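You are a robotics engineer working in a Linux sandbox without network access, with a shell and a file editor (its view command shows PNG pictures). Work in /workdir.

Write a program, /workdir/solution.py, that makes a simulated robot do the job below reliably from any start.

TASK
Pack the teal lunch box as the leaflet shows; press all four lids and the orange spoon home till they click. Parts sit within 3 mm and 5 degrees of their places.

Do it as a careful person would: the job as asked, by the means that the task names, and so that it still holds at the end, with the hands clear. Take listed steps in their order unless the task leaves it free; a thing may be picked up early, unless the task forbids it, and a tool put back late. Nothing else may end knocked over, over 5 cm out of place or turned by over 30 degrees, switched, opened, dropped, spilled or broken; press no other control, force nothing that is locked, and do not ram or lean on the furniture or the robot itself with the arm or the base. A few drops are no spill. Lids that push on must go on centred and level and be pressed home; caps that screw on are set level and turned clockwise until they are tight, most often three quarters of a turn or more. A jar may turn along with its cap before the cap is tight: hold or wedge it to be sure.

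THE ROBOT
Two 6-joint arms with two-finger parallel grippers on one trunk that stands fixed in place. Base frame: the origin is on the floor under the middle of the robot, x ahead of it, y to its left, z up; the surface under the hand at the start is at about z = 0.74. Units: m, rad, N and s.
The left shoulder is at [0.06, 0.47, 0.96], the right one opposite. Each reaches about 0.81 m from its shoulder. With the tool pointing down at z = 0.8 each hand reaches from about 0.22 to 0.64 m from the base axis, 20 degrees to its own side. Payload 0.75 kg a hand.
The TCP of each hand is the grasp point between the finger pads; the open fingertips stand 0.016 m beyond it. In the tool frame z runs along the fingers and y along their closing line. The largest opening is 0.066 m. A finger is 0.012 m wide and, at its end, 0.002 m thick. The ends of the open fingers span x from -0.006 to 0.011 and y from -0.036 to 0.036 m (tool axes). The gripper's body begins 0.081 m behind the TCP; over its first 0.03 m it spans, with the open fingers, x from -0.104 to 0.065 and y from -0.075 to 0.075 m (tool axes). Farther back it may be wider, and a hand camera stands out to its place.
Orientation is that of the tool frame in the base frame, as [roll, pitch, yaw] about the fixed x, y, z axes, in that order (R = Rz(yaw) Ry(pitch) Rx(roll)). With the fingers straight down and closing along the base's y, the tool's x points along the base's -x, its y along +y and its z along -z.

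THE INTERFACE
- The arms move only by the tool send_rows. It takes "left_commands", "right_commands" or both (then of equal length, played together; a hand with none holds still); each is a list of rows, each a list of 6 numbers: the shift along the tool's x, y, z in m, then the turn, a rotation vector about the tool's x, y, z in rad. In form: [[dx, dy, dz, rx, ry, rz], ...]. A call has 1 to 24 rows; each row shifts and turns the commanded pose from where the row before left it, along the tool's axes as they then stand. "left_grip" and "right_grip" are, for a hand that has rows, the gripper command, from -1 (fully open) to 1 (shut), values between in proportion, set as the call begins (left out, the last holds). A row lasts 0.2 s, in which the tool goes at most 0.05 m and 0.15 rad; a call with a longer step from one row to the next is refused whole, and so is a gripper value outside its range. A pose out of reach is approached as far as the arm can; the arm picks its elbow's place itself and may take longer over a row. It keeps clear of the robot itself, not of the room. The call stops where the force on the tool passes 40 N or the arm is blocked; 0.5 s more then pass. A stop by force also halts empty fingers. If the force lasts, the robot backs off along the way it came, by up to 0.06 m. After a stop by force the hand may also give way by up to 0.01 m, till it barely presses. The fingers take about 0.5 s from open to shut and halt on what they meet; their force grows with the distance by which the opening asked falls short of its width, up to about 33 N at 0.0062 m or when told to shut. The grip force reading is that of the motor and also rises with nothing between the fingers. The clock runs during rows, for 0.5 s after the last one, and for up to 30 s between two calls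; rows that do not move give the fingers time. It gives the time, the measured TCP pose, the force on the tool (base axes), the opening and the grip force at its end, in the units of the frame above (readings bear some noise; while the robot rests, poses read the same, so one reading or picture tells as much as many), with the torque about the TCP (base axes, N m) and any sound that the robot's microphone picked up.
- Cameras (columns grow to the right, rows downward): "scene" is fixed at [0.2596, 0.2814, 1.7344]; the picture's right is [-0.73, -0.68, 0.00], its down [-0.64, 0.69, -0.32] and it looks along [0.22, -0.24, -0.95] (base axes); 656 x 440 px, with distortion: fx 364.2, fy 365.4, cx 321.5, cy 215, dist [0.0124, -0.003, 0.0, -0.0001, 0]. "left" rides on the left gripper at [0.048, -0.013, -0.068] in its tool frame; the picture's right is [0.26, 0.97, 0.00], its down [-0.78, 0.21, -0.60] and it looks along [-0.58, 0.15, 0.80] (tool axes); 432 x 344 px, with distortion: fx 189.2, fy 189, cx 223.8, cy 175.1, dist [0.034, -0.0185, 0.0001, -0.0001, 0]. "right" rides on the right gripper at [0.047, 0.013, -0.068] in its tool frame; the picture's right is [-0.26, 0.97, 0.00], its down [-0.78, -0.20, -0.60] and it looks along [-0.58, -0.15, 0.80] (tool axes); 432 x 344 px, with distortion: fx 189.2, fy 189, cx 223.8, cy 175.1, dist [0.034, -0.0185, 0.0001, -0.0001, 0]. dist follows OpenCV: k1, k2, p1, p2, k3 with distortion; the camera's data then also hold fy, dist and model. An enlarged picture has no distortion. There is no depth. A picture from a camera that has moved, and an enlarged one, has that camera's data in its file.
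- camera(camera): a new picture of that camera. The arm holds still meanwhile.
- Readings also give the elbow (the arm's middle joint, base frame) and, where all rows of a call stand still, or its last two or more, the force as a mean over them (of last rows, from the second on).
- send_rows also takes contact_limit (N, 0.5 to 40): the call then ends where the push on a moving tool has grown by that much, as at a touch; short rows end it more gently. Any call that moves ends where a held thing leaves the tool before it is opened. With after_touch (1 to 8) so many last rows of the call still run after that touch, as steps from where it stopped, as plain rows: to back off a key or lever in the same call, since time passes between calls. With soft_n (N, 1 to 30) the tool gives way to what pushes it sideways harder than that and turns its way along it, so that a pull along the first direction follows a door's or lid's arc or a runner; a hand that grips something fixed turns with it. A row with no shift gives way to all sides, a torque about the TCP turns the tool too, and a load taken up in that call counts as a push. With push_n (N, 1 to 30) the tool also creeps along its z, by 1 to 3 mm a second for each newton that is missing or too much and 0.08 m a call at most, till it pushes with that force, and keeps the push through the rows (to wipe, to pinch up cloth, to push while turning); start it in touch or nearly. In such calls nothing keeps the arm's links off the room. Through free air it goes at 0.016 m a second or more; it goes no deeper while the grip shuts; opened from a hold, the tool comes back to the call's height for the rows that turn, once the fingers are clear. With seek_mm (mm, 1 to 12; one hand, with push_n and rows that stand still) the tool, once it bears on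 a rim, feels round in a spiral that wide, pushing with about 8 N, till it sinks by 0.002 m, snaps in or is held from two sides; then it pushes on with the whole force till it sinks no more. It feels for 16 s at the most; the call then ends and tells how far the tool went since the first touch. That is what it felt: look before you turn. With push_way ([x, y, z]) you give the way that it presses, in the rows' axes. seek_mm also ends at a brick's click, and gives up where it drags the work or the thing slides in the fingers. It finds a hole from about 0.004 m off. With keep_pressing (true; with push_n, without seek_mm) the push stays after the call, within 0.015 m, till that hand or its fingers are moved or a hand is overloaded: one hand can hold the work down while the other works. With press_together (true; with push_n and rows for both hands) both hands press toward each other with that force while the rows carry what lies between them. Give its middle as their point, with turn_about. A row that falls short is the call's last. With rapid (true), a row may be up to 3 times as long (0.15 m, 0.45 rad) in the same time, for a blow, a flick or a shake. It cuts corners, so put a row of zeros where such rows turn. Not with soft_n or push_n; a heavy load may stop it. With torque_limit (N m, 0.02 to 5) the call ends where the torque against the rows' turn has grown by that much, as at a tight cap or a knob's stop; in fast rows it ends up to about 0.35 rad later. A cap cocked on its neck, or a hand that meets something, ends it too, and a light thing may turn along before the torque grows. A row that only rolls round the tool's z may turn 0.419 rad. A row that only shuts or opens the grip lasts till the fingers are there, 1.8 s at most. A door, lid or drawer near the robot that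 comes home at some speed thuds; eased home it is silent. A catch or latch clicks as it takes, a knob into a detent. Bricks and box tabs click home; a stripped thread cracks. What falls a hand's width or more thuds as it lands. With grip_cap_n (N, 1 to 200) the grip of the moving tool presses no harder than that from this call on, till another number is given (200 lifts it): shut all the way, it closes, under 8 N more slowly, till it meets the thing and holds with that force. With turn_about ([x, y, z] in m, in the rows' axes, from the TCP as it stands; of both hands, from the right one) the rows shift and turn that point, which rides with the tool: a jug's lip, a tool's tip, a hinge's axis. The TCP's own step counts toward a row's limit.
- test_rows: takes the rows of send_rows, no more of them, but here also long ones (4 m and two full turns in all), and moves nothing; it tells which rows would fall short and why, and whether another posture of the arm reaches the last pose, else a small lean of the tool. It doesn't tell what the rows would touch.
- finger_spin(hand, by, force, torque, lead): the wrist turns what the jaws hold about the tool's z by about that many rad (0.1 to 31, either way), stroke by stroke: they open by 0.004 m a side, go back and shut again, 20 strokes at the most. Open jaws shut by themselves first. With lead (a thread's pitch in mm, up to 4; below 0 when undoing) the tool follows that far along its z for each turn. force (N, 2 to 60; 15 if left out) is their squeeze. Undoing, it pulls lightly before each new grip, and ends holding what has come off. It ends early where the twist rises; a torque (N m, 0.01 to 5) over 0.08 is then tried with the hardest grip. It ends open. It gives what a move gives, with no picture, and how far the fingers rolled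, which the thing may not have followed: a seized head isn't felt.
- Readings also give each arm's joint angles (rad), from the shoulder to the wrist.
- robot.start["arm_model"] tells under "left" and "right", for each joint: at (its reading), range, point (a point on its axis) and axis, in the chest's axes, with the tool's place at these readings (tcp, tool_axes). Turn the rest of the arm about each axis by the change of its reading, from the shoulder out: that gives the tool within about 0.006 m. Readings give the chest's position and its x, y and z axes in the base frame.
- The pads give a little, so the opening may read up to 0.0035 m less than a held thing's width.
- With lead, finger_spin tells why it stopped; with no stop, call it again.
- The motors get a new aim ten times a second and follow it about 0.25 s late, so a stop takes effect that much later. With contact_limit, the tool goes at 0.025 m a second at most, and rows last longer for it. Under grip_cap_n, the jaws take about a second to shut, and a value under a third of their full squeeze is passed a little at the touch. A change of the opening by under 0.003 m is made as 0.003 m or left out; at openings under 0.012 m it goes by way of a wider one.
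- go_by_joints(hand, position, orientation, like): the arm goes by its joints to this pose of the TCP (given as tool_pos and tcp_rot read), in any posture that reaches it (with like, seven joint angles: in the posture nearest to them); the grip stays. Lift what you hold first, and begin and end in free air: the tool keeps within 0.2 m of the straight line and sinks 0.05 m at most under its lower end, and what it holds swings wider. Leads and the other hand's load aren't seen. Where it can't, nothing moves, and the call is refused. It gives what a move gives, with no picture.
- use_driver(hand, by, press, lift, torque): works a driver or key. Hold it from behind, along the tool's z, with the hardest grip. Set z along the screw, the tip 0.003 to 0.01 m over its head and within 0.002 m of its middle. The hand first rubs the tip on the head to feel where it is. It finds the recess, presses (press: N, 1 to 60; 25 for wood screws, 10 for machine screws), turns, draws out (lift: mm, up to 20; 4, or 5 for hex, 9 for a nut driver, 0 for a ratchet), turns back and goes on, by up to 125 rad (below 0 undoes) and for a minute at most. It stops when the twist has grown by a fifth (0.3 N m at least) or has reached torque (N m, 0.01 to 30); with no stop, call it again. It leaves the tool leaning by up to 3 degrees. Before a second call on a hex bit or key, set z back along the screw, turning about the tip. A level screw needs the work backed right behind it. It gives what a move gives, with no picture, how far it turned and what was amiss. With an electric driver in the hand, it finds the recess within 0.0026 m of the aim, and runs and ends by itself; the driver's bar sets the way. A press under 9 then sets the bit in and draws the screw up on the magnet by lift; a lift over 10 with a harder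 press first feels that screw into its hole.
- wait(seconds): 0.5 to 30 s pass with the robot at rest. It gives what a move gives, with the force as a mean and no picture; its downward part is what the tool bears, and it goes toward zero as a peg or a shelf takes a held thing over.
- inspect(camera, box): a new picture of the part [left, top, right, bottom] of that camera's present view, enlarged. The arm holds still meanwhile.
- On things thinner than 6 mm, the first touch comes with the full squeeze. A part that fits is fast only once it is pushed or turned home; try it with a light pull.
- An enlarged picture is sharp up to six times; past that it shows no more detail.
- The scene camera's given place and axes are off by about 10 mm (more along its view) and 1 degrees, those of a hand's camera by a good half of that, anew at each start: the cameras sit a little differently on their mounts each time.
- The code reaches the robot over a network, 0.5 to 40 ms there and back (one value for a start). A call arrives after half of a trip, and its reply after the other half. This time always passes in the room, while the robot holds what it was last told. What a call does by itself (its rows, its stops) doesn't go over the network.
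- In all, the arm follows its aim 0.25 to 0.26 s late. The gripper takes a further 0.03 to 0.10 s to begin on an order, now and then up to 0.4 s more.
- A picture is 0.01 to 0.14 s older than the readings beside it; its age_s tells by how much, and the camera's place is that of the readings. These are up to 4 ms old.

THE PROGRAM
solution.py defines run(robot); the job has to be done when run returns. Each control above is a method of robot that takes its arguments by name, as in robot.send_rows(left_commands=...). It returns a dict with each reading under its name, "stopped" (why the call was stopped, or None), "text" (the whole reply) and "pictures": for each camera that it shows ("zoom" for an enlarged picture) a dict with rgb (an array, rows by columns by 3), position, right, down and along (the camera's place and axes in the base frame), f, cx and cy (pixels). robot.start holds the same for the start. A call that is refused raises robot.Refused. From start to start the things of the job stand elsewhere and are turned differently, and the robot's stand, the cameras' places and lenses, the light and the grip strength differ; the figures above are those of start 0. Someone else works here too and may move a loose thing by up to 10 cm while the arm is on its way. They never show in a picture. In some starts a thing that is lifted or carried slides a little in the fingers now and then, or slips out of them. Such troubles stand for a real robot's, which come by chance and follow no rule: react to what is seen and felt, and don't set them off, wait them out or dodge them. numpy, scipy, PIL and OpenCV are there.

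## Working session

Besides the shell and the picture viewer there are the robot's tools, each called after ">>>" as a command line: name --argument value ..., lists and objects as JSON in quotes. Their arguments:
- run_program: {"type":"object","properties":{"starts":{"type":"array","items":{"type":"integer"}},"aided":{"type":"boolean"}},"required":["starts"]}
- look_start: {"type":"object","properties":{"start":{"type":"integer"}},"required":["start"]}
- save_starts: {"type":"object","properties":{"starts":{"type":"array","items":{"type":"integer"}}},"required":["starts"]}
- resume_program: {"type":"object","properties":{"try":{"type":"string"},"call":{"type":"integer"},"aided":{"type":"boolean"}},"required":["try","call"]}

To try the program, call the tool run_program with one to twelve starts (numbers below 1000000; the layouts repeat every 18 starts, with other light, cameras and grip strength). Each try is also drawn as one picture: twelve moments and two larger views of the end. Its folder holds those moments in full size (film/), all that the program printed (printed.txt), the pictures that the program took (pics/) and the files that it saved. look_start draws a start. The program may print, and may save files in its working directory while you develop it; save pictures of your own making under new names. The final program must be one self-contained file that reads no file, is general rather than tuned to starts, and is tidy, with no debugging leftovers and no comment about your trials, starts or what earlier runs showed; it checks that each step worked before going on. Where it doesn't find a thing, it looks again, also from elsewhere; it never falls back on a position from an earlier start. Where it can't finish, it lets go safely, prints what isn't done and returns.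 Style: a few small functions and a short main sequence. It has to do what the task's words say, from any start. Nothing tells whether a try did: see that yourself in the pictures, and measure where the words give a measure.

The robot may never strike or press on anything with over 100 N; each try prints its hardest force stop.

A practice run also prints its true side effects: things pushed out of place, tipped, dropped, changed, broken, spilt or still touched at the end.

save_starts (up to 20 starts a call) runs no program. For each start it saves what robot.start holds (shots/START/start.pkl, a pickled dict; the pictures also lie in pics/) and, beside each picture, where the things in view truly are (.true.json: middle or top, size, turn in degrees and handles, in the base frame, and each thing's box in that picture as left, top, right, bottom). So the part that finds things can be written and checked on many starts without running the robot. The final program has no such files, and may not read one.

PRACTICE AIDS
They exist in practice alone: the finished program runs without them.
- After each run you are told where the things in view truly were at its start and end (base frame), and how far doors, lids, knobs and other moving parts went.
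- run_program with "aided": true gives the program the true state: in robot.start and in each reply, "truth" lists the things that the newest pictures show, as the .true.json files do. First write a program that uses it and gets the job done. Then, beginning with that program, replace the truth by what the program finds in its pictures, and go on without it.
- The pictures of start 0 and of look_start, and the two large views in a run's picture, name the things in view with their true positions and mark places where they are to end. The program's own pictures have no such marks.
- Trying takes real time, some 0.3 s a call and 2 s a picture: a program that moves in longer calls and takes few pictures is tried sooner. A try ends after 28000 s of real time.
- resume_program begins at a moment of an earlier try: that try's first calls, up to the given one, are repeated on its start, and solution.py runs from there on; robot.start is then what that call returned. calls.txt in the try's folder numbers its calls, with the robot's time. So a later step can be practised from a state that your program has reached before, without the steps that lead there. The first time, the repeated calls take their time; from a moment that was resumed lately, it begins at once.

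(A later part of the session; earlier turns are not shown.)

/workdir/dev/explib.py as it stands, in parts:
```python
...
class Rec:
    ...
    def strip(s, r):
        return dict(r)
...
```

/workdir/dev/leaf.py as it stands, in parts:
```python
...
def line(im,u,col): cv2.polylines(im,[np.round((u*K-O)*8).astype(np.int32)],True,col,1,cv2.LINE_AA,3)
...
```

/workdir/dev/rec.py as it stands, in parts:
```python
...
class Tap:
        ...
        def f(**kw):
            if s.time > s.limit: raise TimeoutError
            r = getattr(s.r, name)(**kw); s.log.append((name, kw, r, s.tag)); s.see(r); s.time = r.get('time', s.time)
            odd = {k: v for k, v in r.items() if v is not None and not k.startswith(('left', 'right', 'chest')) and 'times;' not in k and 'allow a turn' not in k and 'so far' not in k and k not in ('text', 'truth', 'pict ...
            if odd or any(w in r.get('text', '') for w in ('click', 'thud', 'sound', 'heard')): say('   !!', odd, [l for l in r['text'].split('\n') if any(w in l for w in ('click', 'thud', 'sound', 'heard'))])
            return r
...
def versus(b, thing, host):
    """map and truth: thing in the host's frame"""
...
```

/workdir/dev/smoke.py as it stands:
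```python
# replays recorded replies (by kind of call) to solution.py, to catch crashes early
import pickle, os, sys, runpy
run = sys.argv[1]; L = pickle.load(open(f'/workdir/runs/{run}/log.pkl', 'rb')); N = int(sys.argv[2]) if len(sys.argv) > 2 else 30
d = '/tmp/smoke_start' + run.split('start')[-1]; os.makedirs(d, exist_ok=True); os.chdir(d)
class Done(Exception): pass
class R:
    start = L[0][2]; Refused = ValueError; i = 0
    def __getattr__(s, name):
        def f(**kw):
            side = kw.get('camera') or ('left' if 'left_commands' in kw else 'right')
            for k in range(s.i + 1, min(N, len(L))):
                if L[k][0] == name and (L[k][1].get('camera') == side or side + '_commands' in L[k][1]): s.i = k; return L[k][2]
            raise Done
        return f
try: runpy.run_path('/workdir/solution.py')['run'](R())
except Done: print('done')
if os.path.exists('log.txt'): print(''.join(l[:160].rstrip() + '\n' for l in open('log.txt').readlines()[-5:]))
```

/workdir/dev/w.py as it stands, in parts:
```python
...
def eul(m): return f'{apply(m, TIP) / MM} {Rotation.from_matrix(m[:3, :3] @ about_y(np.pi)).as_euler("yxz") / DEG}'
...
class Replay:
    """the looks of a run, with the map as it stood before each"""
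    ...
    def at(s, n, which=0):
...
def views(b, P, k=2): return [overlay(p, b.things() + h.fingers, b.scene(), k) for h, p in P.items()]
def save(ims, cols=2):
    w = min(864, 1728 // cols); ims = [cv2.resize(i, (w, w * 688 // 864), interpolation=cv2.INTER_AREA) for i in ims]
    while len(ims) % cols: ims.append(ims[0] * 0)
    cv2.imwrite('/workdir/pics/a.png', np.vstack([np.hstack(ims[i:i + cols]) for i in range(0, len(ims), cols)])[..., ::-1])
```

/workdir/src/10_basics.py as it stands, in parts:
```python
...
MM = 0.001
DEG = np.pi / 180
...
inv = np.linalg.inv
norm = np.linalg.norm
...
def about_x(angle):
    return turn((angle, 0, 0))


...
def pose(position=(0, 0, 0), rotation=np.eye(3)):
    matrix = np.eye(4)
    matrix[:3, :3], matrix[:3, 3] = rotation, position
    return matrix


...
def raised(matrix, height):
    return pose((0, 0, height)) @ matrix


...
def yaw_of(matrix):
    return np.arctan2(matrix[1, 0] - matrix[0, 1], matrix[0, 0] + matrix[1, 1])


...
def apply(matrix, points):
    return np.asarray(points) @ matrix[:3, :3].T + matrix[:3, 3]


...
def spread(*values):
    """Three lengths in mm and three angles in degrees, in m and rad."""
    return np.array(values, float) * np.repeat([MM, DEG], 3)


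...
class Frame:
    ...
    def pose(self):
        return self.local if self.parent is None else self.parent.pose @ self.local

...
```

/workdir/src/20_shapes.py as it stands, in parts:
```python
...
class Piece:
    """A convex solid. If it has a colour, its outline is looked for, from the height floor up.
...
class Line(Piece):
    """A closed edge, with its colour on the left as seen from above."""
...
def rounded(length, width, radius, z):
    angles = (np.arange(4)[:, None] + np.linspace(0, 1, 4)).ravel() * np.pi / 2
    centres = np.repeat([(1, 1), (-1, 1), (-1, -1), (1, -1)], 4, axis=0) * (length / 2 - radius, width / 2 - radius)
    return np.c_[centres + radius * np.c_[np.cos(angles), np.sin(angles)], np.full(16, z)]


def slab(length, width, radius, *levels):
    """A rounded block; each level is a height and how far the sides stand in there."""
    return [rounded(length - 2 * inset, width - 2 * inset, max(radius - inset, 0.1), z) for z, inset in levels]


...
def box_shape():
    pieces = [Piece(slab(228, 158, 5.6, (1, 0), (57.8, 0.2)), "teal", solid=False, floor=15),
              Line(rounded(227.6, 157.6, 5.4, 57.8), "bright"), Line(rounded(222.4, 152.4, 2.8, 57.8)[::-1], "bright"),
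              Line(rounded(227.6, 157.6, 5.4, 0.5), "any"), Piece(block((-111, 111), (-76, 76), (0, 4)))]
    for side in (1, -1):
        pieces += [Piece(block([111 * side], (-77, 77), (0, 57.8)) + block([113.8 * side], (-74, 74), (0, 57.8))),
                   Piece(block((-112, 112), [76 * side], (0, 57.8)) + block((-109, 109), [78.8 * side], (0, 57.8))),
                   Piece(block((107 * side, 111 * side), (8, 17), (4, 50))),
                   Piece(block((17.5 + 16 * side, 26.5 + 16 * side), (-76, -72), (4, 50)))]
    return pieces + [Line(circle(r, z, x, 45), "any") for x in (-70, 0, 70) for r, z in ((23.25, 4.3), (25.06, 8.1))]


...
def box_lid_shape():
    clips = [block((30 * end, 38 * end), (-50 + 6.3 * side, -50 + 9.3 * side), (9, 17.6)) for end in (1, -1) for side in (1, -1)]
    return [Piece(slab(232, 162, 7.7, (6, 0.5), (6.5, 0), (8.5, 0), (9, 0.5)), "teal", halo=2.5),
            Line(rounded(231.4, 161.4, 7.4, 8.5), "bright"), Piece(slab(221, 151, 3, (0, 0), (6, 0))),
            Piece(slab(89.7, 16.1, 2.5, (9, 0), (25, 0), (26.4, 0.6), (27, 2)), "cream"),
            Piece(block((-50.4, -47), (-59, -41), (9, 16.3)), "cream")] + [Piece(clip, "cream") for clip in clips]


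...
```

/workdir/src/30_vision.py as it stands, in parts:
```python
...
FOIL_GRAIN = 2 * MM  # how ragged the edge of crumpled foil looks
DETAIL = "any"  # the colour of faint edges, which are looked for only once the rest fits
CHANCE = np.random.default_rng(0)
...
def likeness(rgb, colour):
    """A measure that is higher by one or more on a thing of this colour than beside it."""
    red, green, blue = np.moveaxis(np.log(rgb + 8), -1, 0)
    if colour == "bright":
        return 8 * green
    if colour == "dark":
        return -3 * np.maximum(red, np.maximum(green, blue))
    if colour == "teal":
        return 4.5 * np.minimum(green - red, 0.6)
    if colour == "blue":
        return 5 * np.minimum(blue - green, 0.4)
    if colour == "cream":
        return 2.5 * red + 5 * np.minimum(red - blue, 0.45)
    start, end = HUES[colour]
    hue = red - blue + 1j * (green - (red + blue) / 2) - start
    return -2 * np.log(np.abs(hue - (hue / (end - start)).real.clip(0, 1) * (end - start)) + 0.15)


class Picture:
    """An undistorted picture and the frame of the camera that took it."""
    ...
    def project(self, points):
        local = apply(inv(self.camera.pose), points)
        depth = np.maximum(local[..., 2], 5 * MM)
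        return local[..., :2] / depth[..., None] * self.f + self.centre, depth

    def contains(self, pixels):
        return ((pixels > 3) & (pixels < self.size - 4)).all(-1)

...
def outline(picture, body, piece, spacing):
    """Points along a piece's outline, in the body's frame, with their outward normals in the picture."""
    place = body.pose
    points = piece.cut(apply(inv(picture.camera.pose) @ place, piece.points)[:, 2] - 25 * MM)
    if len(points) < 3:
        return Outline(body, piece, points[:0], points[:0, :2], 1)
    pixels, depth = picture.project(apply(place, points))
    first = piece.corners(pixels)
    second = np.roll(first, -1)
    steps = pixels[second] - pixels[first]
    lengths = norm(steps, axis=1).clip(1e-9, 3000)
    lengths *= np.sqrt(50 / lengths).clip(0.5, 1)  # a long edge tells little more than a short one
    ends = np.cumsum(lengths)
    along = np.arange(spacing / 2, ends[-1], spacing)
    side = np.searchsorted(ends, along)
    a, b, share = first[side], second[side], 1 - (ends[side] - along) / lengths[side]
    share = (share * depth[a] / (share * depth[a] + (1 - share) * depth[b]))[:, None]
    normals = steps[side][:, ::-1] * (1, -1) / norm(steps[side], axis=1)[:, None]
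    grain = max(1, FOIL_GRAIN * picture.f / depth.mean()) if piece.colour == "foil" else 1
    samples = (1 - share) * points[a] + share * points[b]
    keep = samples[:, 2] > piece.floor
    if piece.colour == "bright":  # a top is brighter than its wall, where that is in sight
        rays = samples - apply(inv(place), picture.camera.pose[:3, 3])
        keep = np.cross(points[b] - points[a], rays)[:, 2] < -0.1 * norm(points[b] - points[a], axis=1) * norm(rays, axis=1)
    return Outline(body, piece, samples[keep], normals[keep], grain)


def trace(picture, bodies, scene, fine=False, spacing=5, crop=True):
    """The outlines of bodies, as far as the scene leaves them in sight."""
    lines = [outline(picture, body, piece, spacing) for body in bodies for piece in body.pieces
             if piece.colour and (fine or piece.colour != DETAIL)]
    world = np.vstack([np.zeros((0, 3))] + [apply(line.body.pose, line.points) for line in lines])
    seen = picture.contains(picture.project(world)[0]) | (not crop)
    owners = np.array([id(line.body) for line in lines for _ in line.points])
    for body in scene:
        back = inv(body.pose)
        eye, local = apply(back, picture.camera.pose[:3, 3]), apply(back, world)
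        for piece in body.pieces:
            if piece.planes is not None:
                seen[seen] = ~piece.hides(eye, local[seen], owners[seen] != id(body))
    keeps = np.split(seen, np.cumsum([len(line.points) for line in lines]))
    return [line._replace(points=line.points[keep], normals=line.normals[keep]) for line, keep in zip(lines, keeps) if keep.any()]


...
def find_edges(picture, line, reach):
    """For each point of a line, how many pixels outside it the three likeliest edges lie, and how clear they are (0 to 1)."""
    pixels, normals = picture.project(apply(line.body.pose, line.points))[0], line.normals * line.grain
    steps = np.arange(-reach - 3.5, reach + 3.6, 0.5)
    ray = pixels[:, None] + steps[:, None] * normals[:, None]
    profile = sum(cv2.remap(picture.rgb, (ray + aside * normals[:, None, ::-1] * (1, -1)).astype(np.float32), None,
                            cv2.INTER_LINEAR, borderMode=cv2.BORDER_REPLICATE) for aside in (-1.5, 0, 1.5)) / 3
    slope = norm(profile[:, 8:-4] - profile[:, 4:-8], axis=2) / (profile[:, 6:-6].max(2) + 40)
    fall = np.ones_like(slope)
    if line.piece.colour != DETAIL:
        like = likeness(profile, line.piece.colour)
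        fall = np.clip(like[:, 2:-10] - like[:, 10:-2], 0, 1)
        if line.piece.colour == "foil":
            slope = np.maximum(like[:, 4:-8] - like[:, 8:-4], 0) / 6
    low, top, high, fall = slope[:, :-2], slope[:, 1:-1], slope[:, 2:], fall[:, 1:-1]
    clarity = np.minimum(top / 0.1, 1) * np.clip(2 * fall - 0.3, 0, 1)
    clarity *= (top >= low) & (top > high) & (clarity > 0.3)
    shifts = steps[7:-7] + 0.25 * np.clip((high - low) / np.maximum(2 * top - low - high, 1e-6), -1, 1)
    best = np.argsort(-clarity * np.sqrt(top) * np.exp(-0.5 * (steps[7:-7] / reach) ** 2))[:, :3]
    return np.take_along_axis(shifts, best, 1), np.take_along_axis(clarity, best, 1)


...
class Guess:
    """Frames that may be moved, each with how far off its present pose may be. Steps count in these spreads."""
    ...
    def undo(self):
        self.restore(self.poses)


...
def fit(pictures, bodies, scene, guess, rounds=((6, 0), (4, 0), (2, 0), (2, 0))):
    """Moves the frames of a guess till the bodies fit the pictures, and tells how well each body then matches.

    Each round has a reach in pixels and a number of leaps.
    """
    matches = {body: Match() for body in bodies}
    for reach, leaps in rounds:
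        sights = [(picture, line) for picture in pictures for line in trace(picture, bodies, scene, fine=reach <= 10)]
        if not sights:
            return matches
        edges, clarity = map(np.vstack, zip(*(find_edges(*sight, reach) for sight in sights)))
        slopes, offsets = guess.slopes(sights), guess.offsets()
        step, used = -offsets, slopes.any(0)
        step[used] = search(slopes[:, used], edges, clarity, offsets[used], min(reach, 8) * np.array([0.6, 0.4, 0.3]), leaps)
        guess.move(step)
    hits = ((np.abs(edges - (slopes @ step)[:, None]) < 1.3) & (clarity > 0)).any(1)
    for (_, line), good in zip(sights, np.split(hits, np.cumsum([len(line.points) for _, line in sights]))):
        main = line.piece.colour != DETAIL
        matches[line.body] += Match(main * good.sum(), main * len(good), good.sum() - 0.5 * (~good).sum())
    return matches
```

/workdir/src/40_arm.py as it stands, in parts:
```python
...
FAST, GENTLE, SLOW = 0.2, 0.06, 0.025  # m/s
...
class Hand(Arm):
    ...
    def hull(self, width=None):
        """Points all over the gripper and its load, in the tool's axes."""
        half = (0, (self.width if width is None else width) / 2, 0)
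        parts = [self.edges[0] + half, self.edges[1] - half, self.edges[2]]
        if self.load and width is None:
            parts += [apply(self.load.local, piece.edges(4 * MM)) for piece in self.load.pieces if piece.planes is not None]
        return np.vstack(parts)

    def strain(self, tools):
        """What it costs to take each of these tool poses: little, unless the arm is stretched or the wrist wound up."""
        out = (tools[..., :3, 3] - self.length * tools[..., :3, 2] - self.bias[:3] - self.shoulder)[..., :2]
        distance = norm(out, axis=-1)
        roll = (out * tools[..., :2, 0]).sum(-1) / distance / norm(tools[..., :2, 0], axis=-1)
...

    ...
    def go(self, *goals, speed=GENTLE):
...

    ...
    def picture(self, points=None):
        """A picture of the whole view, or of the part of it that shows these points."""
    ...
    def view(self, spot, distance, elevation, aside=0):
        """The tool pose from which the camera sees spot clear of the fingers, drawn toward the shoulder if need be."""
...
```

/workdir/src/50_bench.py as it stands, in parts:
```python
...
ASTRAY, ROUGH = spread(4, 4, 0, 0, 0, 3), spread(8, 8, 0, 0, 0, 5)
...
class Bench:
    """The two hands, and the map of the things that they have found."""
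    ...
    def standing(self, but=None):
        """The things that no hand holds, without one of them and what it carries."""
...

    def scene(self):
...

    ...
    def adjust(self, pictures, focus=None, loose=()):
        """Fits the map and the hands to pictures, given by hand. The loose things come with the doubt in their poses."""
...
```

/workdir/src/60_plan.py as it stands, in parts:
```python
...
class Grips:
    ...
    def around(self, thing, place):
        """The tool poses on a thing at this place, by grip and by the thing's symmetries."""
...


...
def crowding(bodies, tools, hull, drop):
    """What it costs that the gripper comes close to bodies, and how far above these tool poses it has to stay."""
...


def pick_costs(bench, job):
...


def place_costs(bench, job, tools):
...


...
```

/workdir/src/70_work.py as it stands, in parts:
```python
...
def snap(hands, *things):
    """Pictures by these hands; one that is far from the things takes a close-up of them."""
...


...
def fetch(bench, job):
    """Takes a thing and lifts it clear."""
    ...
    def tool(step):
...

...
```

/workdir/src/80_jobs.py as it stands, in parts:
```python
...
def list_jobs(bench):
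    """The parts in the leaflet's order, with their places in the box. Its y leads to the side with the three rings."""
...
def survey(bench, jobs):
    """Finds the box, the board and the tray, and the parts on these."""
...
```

View /workdir/pics/a.png

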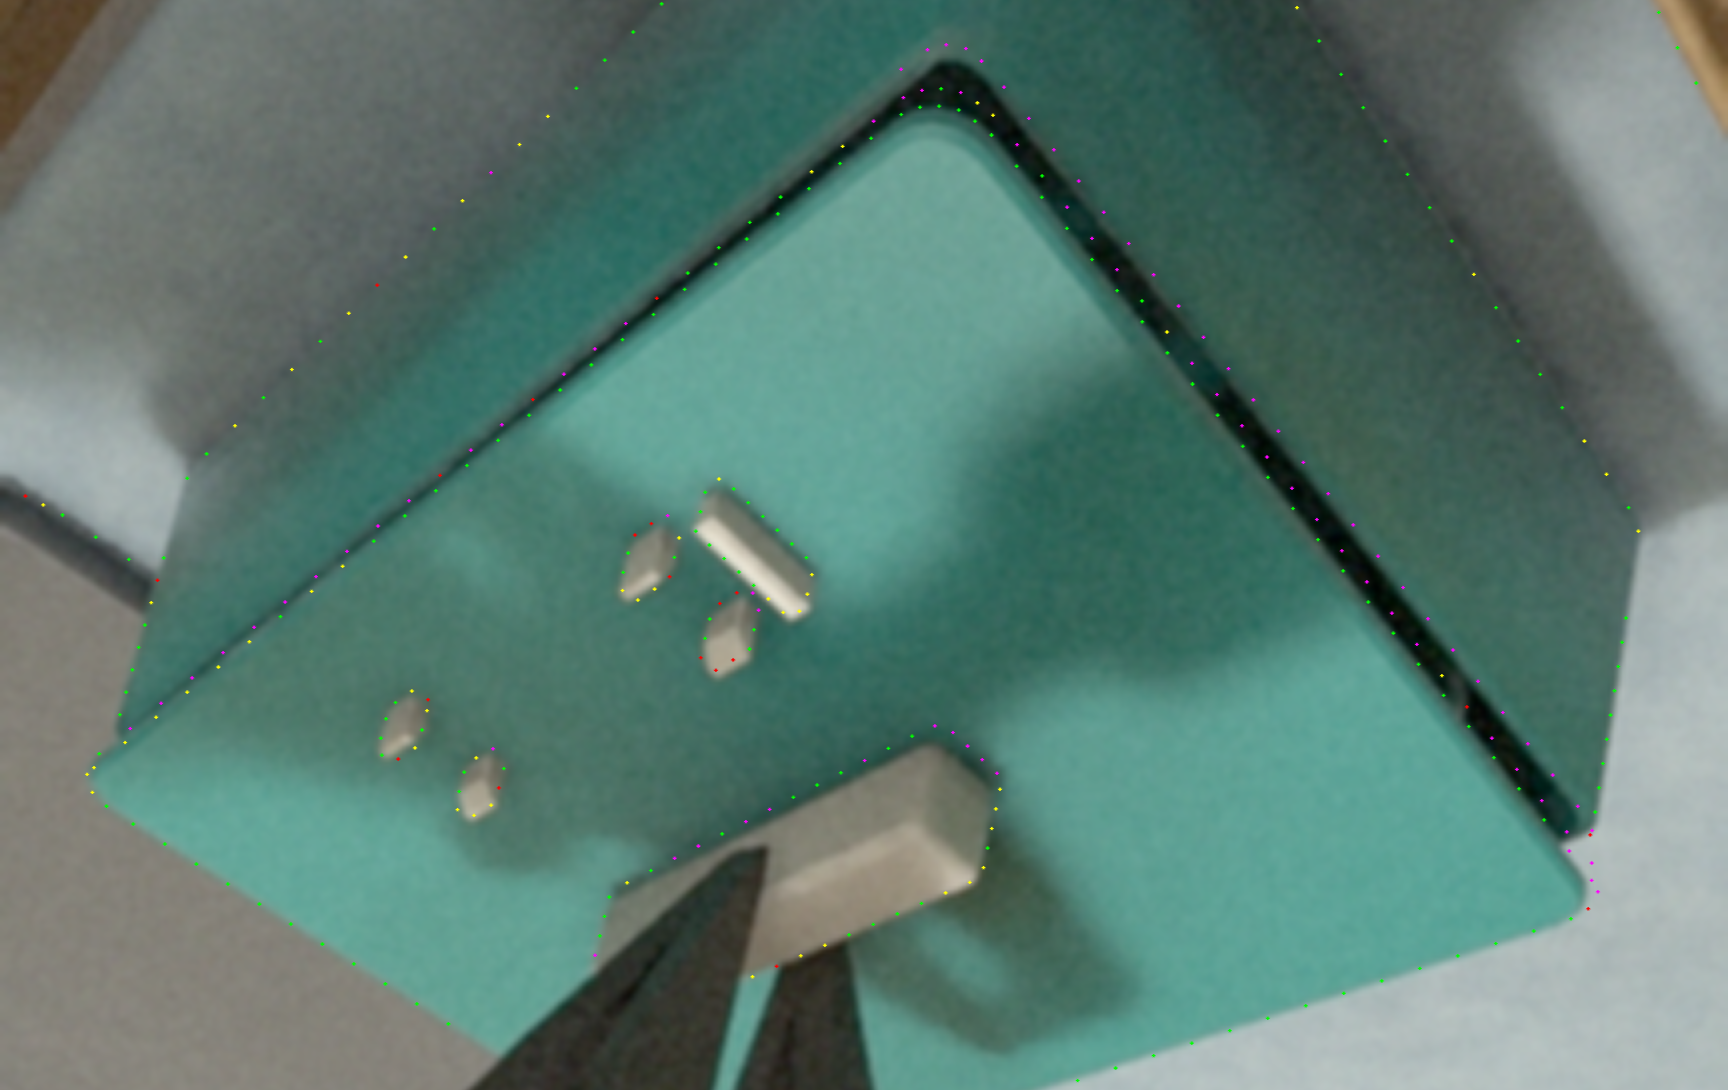

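```bash
cd /workdir; cp -r src /tmp/src_015; python3 - <<'EOF'
import re
p='src/20_shapes.py'; s=open(p).read()
s=s.replace('''            Line(rounded(231.4, 161.4, 7.4, 8.5), "bright"), Piece(slab(221, 151, 3, (0, 0), (6, 0))),''','''            Line(rounded(231.4, 161.4, 7.4, 8.7), "bright"), Line(rounded(231.6, 161.6, 7.5, 6.2), "bright"),
            Piece(slab(221, 151, 3, (0, 0), (6, 0))),''')
s=s.replace('''              Line(rounded(227.6, 157.6, 5.4, 0.5), "any"),''','''              Line(rounded(222.4, 152.4, 2.8, 57.8)[::-1], "lit"), Line(rounded(227.6, 157.6, 5.4, 0.5), "any"),''')
open(p,'w').write(s)
p='src/30_vision.py'; s=open(p).read()
s=s.replace('''DETAIL = "any"  # the colour of faint edges, which are looked for only once the rest fits''','''DETAILS = "any", "lit"  # the colours of faint edges, which are looked for only once the rest fits''')
s=s.replace('''    if colour == "bright":
        return 8''','''    if colour in ("bright", "lit"):
        return 8''')
s=s.replace('''    if piece.colour == "bright":  # a top is brighter than its wall, where that is in sight
        rays = samples - apply(inv(place), picture.camera.pose[:3, 3])
        keep = np.cross(points[b] - points[a], rays)[:, 2] < -0.1 * norm(points[b] - points[a], axis=1) * norm(rays, axis=1)
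''','''    if piece.colour in ("bright", "lit"):  # a top is brighter than its wall where that is in sight, and elsewhere may be lit
        rays, ways = samples - apply(inv(place), picture.camera.pose[:3, 3]), points[b] - points[a]
        keep = (np.cross(ways, rays)[:, 2] < -0.1 * norm(ways, axis=1) * norm(rays, axis=1)) == (piece.colour == "bright")
''')
s=s.replace('piece.colour != DETAIL)]','piece.colour not in DETAILS)]').replace('if line.piece.colour != DETAIL:','if line.piece.colour != "any":').replace('main = line.piece.colour != DETAIL','main = line.piece.colour not in DETAILS')
open(p,'w').write(s)
EOF
grep -n DETAIL src/*.py dev/*.py | head; cat > dev/t5.py <<'EOF'
# lid-to-box error over recorded frames
from w import *
import w
def lid_frames(run, flip=False, show=True):
    R = Replay(run); out = []
    for n in sorted({e[0] for e in R.S if len(e[2]) == 2 and e[-1]['hands'][1]['load'] is not None and e[-1]['names'][e[-1]['hands'][1]['load']] == 'lunch box lid'}):
        b, jobs, P, focus, loose = R.at(n); lid = jobs[13].thing
        if focus is not b.box: continue
        if flip: b.box.local = b.box.local @ at(yaw=180)
        M = b.adjust(P, focus, loose); M = b.adjust(P, focus, loose)
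        v = w.versus(b, lid, b.box)
        if 'map-true' in v:
            e = np.array(v.split('map-true')[1].strip(' []').split(), float); out.append(e)
            if show: print(n, v.split('yaw')[0], e.round(1), f'{M[b.box].share:.2f}/{M[b.box].count} {M[lid].share:.2f}')
    out = np.array(out); print(run, 'mean', out.mean(0), 'rms', np.sqrt((out ** 2).mean(0)), flush=True)
EOF
./p <<'EOF'
from t5 import *
lid_frames('015_start12'); lid_frames('015_start10'); lid_frames('015_start15'); lid_frames('015_start2', True, False)
EOF
```

```text
src/30_vision.py:10:DETAILS = "any", "lit"  # the colours of faint edges, which are looked for only once the rest fits
src/30_vision.py:88:             if piece.colour and (fine or piece.colour not in DETAILS)]
src/30_vision.py:272:        main = line.piece.colour not in DETAILS
149 true [ 7. 10. 56.]  [-1.1 -0.8  1.6] 0.69/81 0.73
154 true [ 1.  1. 42.]  [-1.3 -2.1  0.8] 0.64/21 0.70
160 true [ 3.  2. 44.]  [-0.1 -0.  -0. ] 0.39/72 0.76
163 true [ 0.  4. 42.]  [-0.9 -0.2 -1. ] 0.65/45 0.70
167 true [ 5. -1. 61.]  [ 0.3 -0.8 -0.3] 0.48/78 0.73
171 true [ 3.  2. 49.]  [-0.6  0.  -0.4] 0.33/71 0.72
177 true [ 3.  1. 46.]  [-0.6 -0.3 -0.4] 0.30/69 0.74
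180 true [ 3.  1. 40.]  [-0.2 -0.4 -2.1] 0.80/16 0.67
232 true [ 3. -2. 63.]  [-1.2 -0.8 -0.1] 0.43/78 0.72
237 true [ 3.  2. 51.]  [-4.8 -6.3 -0.4] 0.26/43 0.74
240 true [ 4.  2. 46.]  [-1.4 -1.5  0.1] 0.30/59 0.71
244 true [ 4.  1. 40.]  [-0.2 -0.3 -1.4] 0.81/27 0.68
275 true [ 1.  0. 64.]  [-0.3 -0.2 -0.4] 0.39/78 0.73
281 true [ 4.  1. 48.]  [-0.1 -0.5  0.2] 0.39/71 0.70
290 true [ 1.  0. 47.]  [-0.3 -1.   0. ] 0.36/46 0.71
293 true [ 4.  2. 46.]  [-0.4  0.  -0.2] 0.33/72 0.71
297 true [ 0.  3. 41.]  [ 0.3 -0.4 -1.5] 0.76/17 0.68
015_start12 mean [-0.77 -0.91 -0.3 ] rms [1.37 1.71 0.88]
46 true [-0.21  3.99 55.  ]  [ 2.4 -2.   2.7] 0.27/73 0.59
54 true [-5.31  5.73 47.  ]  [ 1.1 -2.9  2.7] 0.17/19 0.74
62 true [-5.31  5.73 55.  ]  [ 3.2 -3.1  4.6] 0.11/49 0.77
70 true [-5.31  5.73 51.  ]  [ 2.  -3.2  3.3] 0.14/39 0.78
106 true [-2.31  5.89 55.  ]  [ 0.8 -0.5  3.1] 0.15/36 0.80
114 true [-2.26  4.89 58.  ]  [ 1.6 -1.1  3.6] 0.14/40 0.76
122 true [-0.21  3.99 57.  ]  [ 1.2 -1.9  2.9] 0.13/34 0.76
015_start10 mean [ 1.76 -2.11  3.28] rms [1.93 2.32 3.34]
51 true [-1.62  5.86 58.  ]  [ 1.   0.2 -0.5] 0.30/73 0.76
56 true [-5.29  2.46 46.  ]  [ 1.2 -0.  -0.6] 0.37/72 0.78
62 true [-0.89 -1.1  48.  ]  [ 0.7  0.2 -1. ] 0.30/57 0.78
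66 true [-0.  0. 47.]  [ 0.9 -0.8 -0.9] 0.33/47 0.75
71 true [-0.31  2.98 46.  ]  [ 0.1 -0.1 -0.4] 0.32/52 0.77
75 true [-0.1   0.99 48.  ]  [ 0.1 -0.5 -0.8] 0.32/53 0.77
79 true [ 0.99  0.1  38.  ]  [-2.2  1.1 -1.9] 0.78/14 0.72
015_start15 mean [ 0.26  0.01 -0.88] rms [1.11 0.56 1.  ]
015_start2 mean [-0.44 -0.   -0.68] rms [1.16 0.65 1.04]
```

```bash
cd /workdir; cat mk; cat > dev/e11.py <<'EOF'
def main(R):
    b = Bench(R); jobs = list_jobs(b); R.limit = 200
    survey(b, jobs); job = jobs[13]; h = b.right
    fetch(b, job)
    h.go(raised(h.tool.pose, 0.12), speed=FAST)
    R0 = h.tool.pose[:3, :3]
    spot = np.array([0.42, -0.05, 0.98])
    b.left.go(raised(b.left.tool.pose, 0.03), b.left.view(spot, 0.3, 5), speed=FAST)
    k = 0
    for roll in (0, 15, 35, 60):
        h.go(pose(spot, about_x(roll * DEG) @ R0), speed=FAST)
        P = snap(b.hands, job.thing); b.adjust(P)
        px = P[b.left]; whole = Picture(b.left.lens, b.left.camera)
        for c in ((113, 78), (-113, 78), (113, -78), (-113, -78)):
            u = whole.project(apply(job.thing.pose, np.array([*c, 4]) * MM))[0]
            if whole.contains(u):
                u = np.clip(u, (30, 24), (402, 320))
                r = R.inspect(camera='left', box=[int(u[0] - 30), int(u[1] - 24), int(u[0] + 30), int(u[1] + 24)])
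                cv2.imwrite(f'z{roll}_{c[0]}_{c[1]}.png', r['pictures']['zoom']['rgb'][..., ::-1])
EOF
./mk dev/e11.py; python3 dev/smoke.py 013_start12 20 2>&1 | tail -3
```

```text
#!/bin/bash
# mk dev/x.py : solution.py = sources + recorder + experiment
cd /workdir; cat src/*.py dev/rec.py "$@" > solution.py; python3 -m py_compile solution.py

[14 32 7] cpu 7.469740034
```

>>> run_program --starts '[12]' --aided true

```text
start 12: the program ran to its end; ended at 78 s after 67 calls; force stops 0; side effects: lunch lid is still touched; picture: runs/016_start12/film.png
truly, at the start (base frame, m): teal lunch box middle [0.475, 0.045, 0.769], turned -90.0 degrees; long divider middle [0.502, -0.233, 0.767], turned -87.0 degrees; short divider middle [0.555, -0.17, 0.767], turned -87.0 degrees; short divider middle [0.562, -0.289, 0.767], turned -87.0 degrees; green guacamole pot middle [0.576, 0.226, 0.764], turned 0.0 degrees; red salsa pot middle [0.577, 0.378, 0.764], turned 0.0 degrees; yellow queso pot middle [0.576, 0.302, 0.764], turned 0.0 degrees; foil burrito middle [0.424, 0.341, 0.762], turned -83.0 degrees; foil burrito middle [0.312, 0.321, 0.762], turned 120.0 degrees; blue ice pack middle [0.321, 0.236, 0.766], turned 0.0 degrees; mandarin middle [0.408, 0.235, 0.762], turned 0.0 degrees; green pot lid middle [0.492, 0.303, 0.749], turned 0.0 degrees; red pot lid middle [0.492, 0.227, 0.749], turned 0.0 degrees; yellow pot lid middle [0.493, 0.379, 0.749], turned 0.0 degrees; lunch box lid middle [0.339, -0.243, 0.757], turned -87.0 degrees; orange spoon middle [0.458, -0.236, 0.749], turned -87.0 degrees
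truly, at the end (base frame, m): teal lunch box middle [0.475, 0.045, 0.769], turned -90.0 degrees; long divider middle [0.502, -0.233, 0.767], turned -87.0 degrees; short divider middle [0.555, -0.17, 0.767], turned -87.0 degrees; short divider middle [0.562, -0.289, 0.767], turned -87.0 degrees; green guacamole pot middle [0.576, 0.226, 0.764], turned 0.0 degrees; red salsa pot middle [0.577, 0.378, 0.764], turned 0.0 degrees; yellow queso pot middle [0.576, 0.302, 0.764], turned 0.0 degrees; foil burrito middle [0.424, 0.341, 0.762], turned -83.0 degrees; foil burrito middle [0.312, 0.321, 0.762], turned 120.0 degrees; blue ice pack middle [0.321, 0.236, 0.766], turned 0.0 degrees; mandarin middle [0.408, 0.235, 0.762], turned 0.0 degrees; green pot lid middle [0.492, 0.303, 0.749], turned 0.0 degrees; red pot lid middle [0.492, 0.227, 0.749], turned 0.0 degrees; yellow pot lid middle [0.493, 0.379, 0.749], turned 0.0 degrees; lunch box lid middle [0.421, -0.016, 0.967], turned -84.0 degrees; orange spoon middle [0.458, -0.236, 0.749], turned -87.0 degrees
```

```bash
cd /workdir; ./p <<'EOF'
from w import *
fs = sorted(glob.glob('runs/016_start12/z[1-9]*.png')); print([f.split('/')[-1] for f in fs])
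save([(255 * (cv2.imread(f)[..., ::-1] / 255) ** 0.6).astype(np.uint8) for f in fs], 4)
EOF
ls runs/016_start12/v*l.jpg
```

```text
['z15_-113_-78.png', 'z15_-113_78.png', 'z15_113_-78.png', 'z15_113_78.png', 'z35_-113_-78.png', 'z35_-113_78.png', 'z35_113_-78.png', 'z35_113_78.png', 'z60_-113_-78.png', 'z60_-113_78.png', 'z60_113_-78.png', 'z60_113_78.png']
runs/016_start12/v0005l.jpg
runs/016_start12/v0007l.jpg
runs/016_start12/v0009l.jpg
runs/016_start12/v0043l.jpg
runs/016_start12/v0050l.jpg
runs/016_start12/v0057l.jpg
runs/016_start12/v0064l.jpg
```

View /workdir/pics/a.png

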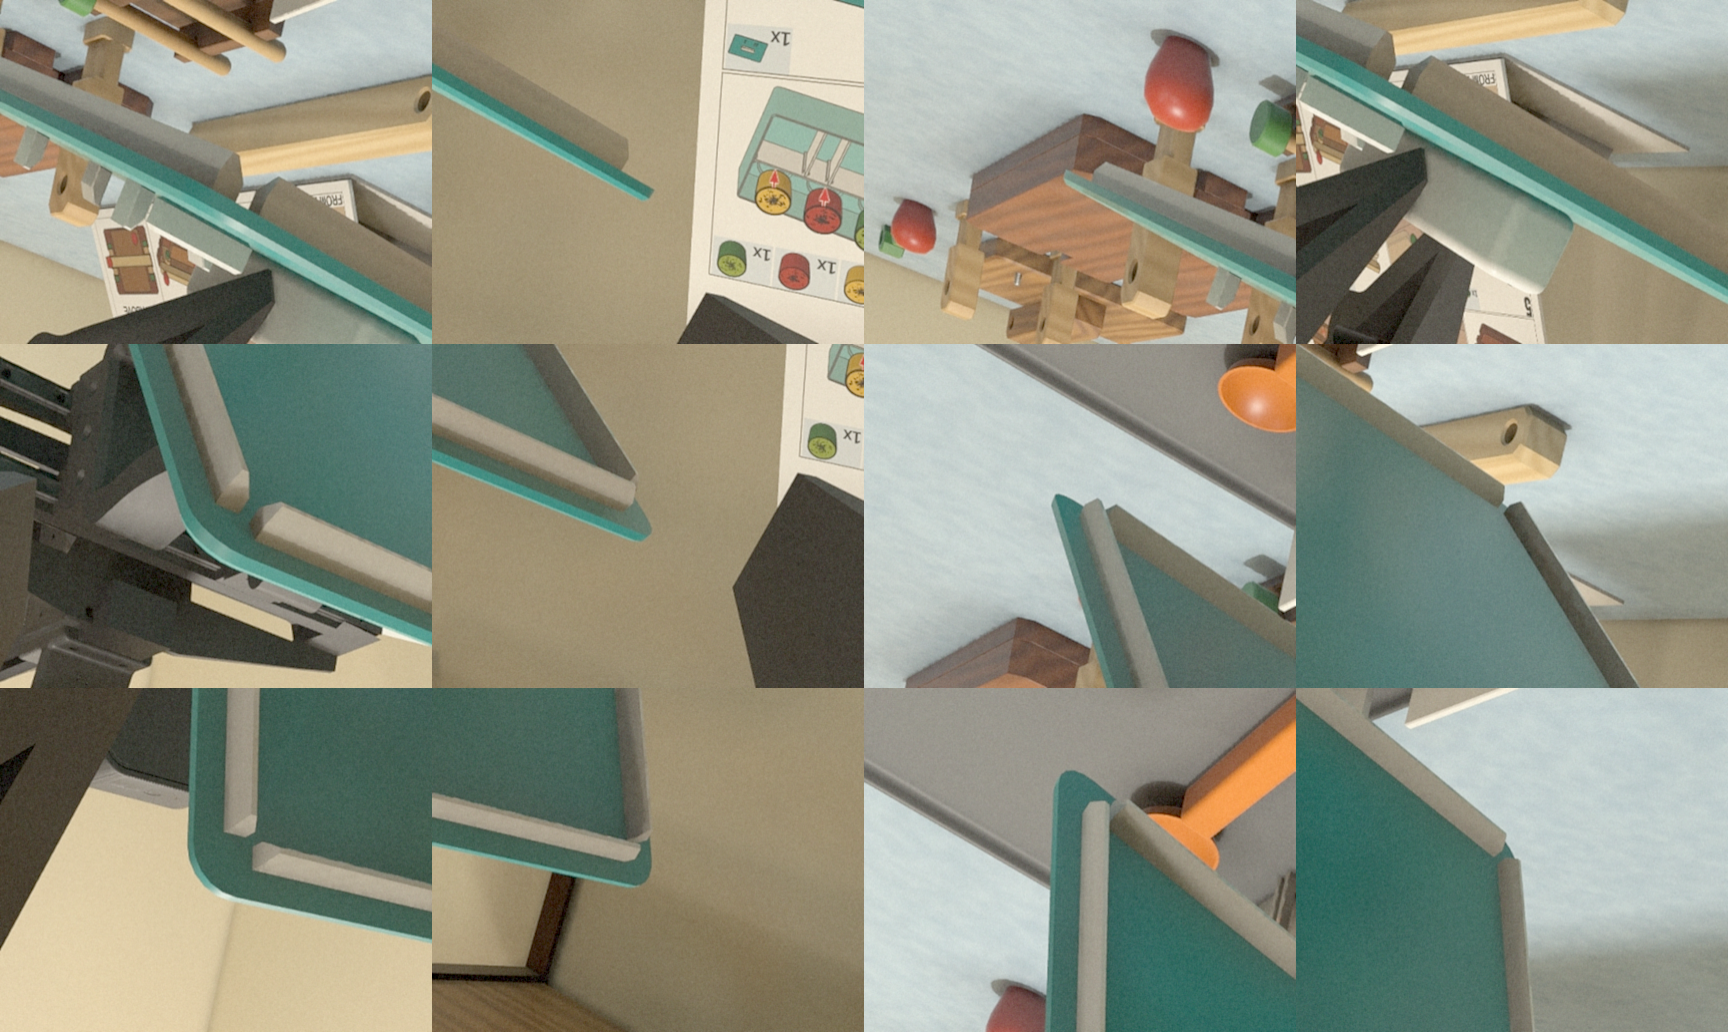

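```bash
cd /workdir; ./p <<'EOF'
from w import *
import w
R = Replay('015_start3')
b, jobs, P, focus, loose = R.at(203)
job = jobs[1]
print(job.thing.pose[:3,3], jobs[2].thing.pose[:3,3], b.right.bias / U)
tools = job.grips.around(job.thing, job.thing.pose)
c, rise = crowding(b.standing(but=job.thing), tools, job.hand.hull(job.grips.wide), 1.5 * MM)
s = job.hand.strain(tools)
print('pick', np.sort(c.ravel())[:5], np.sort(s.ravel())[:5], np.sort((c + s).ravel())[:5])
t2 = job.grips.around(job.thing, job.place); c2 = place_costs(b, job, t2)[0]; s2 = job.hand.strain(t2)
print('place', np.sort(c2.ravel())[:5], np.sort(s2.ravel())[:5], np.sort((c2 + s2).ravel())[:5])
tot = pick_costs(b, job)[0] + (c2 + s2).min(1, keepdims=True)
g = np.argsort(tot.min(1))[:6]
for k in g: print(eul(job.grips.tools[k]), c[k], s[k], c2[k], s2[k])
R = Replay('015_start15')
n = max(e[0] for e in R.S); b, jobs, P, focus, loose = R.at(n); b.adjust(P, focus, loose); job = jobs[14]
tools = job.place @ job.thing.symmetries @ inv(job.thing.local)
print(n, eul(inv(job.thing.local)), place_costs(b, job, tools), job.hand.strain(tools))
EOF
```

```text
[ 0.64 -0.06  0.74] [ 0.64 -0.18  0.74] [ 8.66 18.49 -5.7  -1.08 -1.94  2.83]
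pick [0. 0. 0. 0. 0.] [ 4.94  4.94 45.83 45.83 45.92] [ 4.94  4.94 45.83 45.83 45.92]
place [0. 0. 0. 0. 0.] [1.02 1.02 1.42 1.42 1.47] [2.51 2.51 2.61 2.61 2.82]
[-16.     0.    33.27] [-43.   0.  -0.] [0. 0.] [145.05  51.8 ] [0.56 0.  ] [  4.7 125.5]
[16.    0.   33.27] [-43.   0. 180.] [0. 0.] [ 51.8  145.05] [0.   0.56] [125.5   4.7]
[-16.     0.    33.27] [-43.   5.   0.] [0.   2.03] [136.87  55.63] [0.75 0.06] [  2.78 133.06]
[16.    0.   33.27] [-43.   5. 180.] [2.03 0.  ] [ 55.63 136.87] [0.06 0.75] [133.06   2.78]
[ 0.    0.   33.27] [-43.   5.   0.] [0.   2.03] [128.5   57.44] [0.4 0. ] [  3.62 124.83]
[ 0.    0.   33.27] [-43.   5. 180.] [2.03 0.  ] [ 57.44 128.5 ] [0.  0.4] [124.83   3.62]
117 [-19.34   0.55   0.7 ] [-23.79   1.4  179.5 ] (array([1.85]), array([0.])) [0.23]
```

```bash
cd /workdir; ./p <<'EOF'
from w import *
import w
R = Replay('015_start3')
b, jobs, P, focus, loose = R.at(203)
print([x['centre'] for x in R.L[0][2]['truth'] if 'short' in x['name']], [(round(x['yaw'])) for x in R.L[0][2]['truth'] if 'short' in x['name']])
for job in jobs[1:3]:
  print(job.thing.pose[:3,3] / MM, yaw_of(job.thing.pose) / DEG)
  tools = job.grips.around(job.thing, job.thing.pose)
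  c, rise = crowding(b.standing(but=job.thing), tools, job.hand.hull(job.grips.wide), 1.5 * MM)
  s = job.hand.strain(tools); h = job.hand
  d = norm((tools[..., :3, 3] - h.length * tools[..., :3, 2] - h.bias[:3] - h.shoulder)[..., :2], axis=-1)
  t2 = job.grips.around(job.thing, job.place); c2 = place_costs(b, job, t2)[0]; s2 = job.hand.strain(t2)
  for k in np.argsort((c + s).min(1))[:24:2]: print(eul(job.grips.tools[k]), c[k], s[k], d[k] / MM, c2[k], s2[k])
print(b.right.shoulder, b.right.length, b.right.upper, b.right.fore)
EOF
```

```text
[[0.625, -0.079, 0.767], [0.63, -0.199, 0.767]] [-87, -87]
[639.26 -59.36 744.  ] -88.27306572862582
[30.    0.   33.27] [-43. -10. 180.] [   0.   1376.98] [  4.94 171.  ] [589.19 820.64] [ 1.11 43.26] [118.62  49.  ]
[16.    0.   33.27] [-43. -10. 180.] [   0.   1376.98] [ 45.83 162.64] [594.1  811.33] [0.09 1.1 ] [111.64  50.16]
[-30.     0.    32.75] [-35. -10.  -0.] [1453.96    0.  ] [159.18  45.92] [807.39 594.7 ] [42.79  0.92] [ 51.87 105.56]
[-16.     0.    32.75] [-35. -10.  -0.] [1453.96    0.  ] [151.43  47.  ] [798.35 600.12] [0.58 0.  ] [53.33 99.32]
[ 0.    0.   33.27] [-43. -10.  -0.] [1376.98    0.  ] [153.55  47.  ] [800.87 600.07] [0.8  0.18] [ 51.67 104.17]
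[-30.     0.    33.27] [-43.  -5.  -0.] [2.03 0.  ] [161.82  47.46] [810.38 602.25] [43.02  0.92] [ 46.18 125.55]
[-30.     0.    31.95] [-24. -10.   0.] [1086.85    0.  ] [141.99  48.31] [786.89 606.25] [2.26 0.6 ] [57.03 88.77]
[16.    0.   33.27] [-43. -10.  -0.] [1376.98    0.  ] [144.97  48.38] [790.59 606.39] [0.62 0.  ] [53.38 97.21]
[ 0.    0.   32.75] [-35. -10.  -0.] [1453.96    0.  ] [143.03  48.42] [788.19 606.65] [0.22 0.  ] [55.2  92.68]
[-16.     0.    33.27] [-43.  -5.  -0.] [2.03 0.  ] [153.66  48.53] [800.96 607.06] [0.71 0.06] [ 47.16 118.35]
[-30.     0.    32.75] [-35.  -5.  -0.] [2. 0.] [149.23  48.98] [795.71 609.06] [42.53  0.75] [ 48.27 112.8 ]
[30.    0.   33.27] [-43. -10.  -0.] [1376.98    0.  ] [137.87  49.76] [781.75 612.22] [0. 0.] [55.06 91.54]
[ 641.56 -182.46  744.  ] -88.49995529132907
[30.    0.   32.75] [-35. -10. 180.] [   0.   1243.51] [  1.13 102.84] [558.06 732.49] [ 0.92 42.79] [92.1  45.14]
[-16.     0.    32.75] [-35. -10.  -0.] [1243.51    0.  ] [98.1   1.34] [724.84 560.82] [0.58 0.  ] [46.15 86.4 ]
[-30.     0.    31.95] [-24. -10.   0.] [1086.85    0.  ] [92.84  1.47] [715.98 562.6 ] [2.26 0.6 ] [48.82 76.93]
[ 0.    0.   32.75] [-35. -10.  -0.] [1243.51    0.  ] [93.04  1.65] [716.35 564.39] [0.22 0.  ] [47.5  80.37]
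[16.    0.   33.27] [-43. -10.  -0.] [934.93   0.  ] [93.82  1.79] [717.69 565.75] [0.31 0.56] [46.22 84.4 ]
[-16.     0.    31.95] [-24. -10.   0.] [1086.85    0.  ] [88.8  1.8] [708.88 566.25] [0.22 0.  ] [50.32 72.31]
[-16.     0.    32.75] [-35. -10. 180.] [   0.   1038.97] [ 2.04 88.37] [568.38 708.11] [0. 0.] [74.84 49.07]
[30.    0.   33.27] [-43. -10.  -0.] [934.93   0.  ] [89.6   2.13] [710.33 569.02] [0.   0.56] [47.44 79.27]
[ 0.    0.   31.95] [-24. -10. 180.] [   0.   1086.85] [ 2.28 84.52] [570.8  701.02] [0. 0.] [67.48 52.26]
[ 0.    0.   33.27] [-43. -10.  -0.] [934.93   0.87] [99.    1.49] [726.35 562.41] [0.8  0.05] [45.03 90.74]
[-30.     0.    33.27] [-43.  -5.  -0.] [0.43 0.03] [102.51   2.36] [731.93 571.07] [43.02  0.92] [  1.73 110.13]
[-30.     0.    32.75] [-35. -10. 180.] [   0.   1038.97] [ 2.47 84.57] [572.22 701.12] [0. 0.] [70.42 50.64]
[ 0.06 -0.47  0.96] 0.19975770323068895 0.3058769196915648 0.2999914998795799
```

```bash
cd /workdir; ./lg 015_start2 28 36 | cut -c1-200; ./p <<'EOF'
from w import *
import w
ims = []
for run, ns in (('015_start2', (5, 9, 35)), ('015_start12', (5, 9, 37)), ('015_start7', (5, 9, 14)), ('015_start10', (5,9,)), ('015_start3', (5, 9, 35))):
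  R = Replay(run)
  for n in ns:
    try: b, jobs, P, focus, loose = R.at(n, -1)
    except IndexError: continue
    if not b.box.found: continue
    b.adjust(P, focus, loose); res = []; base = b.box.local
    if run.endswith('start2'): ims += views(b, P)
    for f in (0, 180):
        b.box.local = base @ at(yaw=f); g = Guess({b.box: ROUGH, **{h.tool: h.spread() for h in P}})
        m = fit(P.values(), [b.box], b.scene(), g)[b.box]; res.append((round(yaw_of(b.box.pose) / DEG), m.merit, round(m.share, 2))); g.undo()
    print(run, n, res)
save(ims, 3)
EOF
```

```text
31 find_again teal lunch box
35 look l [5.6 5.1 -0.3 -0.3 1.1 0.1]
35 look l [0 0.1 0.3 0 0 0] tealunbox:.49/89
35 seek -> True cpu 2.2
35 fetch lunch box lid
35 choose_grip -> [0 0 13] [-12 0 0] cpu 0.1
015_start2 5 [(-86, np.float64(104.5), np.float64(0.73)), (94, np.float64(23.0), np.float64(0.73))]
015_start2 9 [(-86, np.float64(255.0), np.float64(0.93)), (94, np.float64(121.5), np.float64(0.91))]
015_start2 35 [(90, np.float64(19.5), np.float64(0.53)), (-89, np.float64(190.5), np.float64(0.66))]
015_start12 5 [(-93, np.float64(103.5), np.float64(0.86)), (87, np.float64(45.5), np.float64(0.9))]
015_start12 9 [(-93, np.float64(44.0), np.float64(0.81)), (87, np.float64(34.0), np.float64(0.81))]
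015_start12 37 [(-92, np.float64(227.5), np.float64(0.84)), (88, np.float64(93.0), np.float64(0.87))]
015_start7 5 [(18, np.float64(88.0), np.float64(0.62)), (-162, np.float64(52.5), np.float64(0.59))]
015_start7 9 [(17, np.float64(210.0), np.float64(0.78)), (-163, np.float64(120.0), np.float64(0.76))]
015_start7 14 [(18, np.float64(185.0), np.float64(0.57)), (-162, np.float64(55.0), np.float64(0.61))]
015_start10 5 [(177, np.float64(64.0), np.float64(0.75)), (-3, np.float64(35.0), np.float64(0.75))]
015_start10 9 [(176, np.float64(34.0), np.float64(0.75)), (-4, np.float64(24.5), np.float64(0.5))]
015_start3 5 [(-94, np.float64(122.0), np.float64(0.72)), (86, np.float64(47.5), np.float64(0.76))]
015_start3 9 [(-94, np.float64(292.0), np.float64(0.95)), (86, np.float64(167.0), np.float64(0.86))]
015_start3 35 [(-86, np.float64(221.5), np.float64(0.65)), (94, np.float64(94.5), np.float64(0.8))]
```

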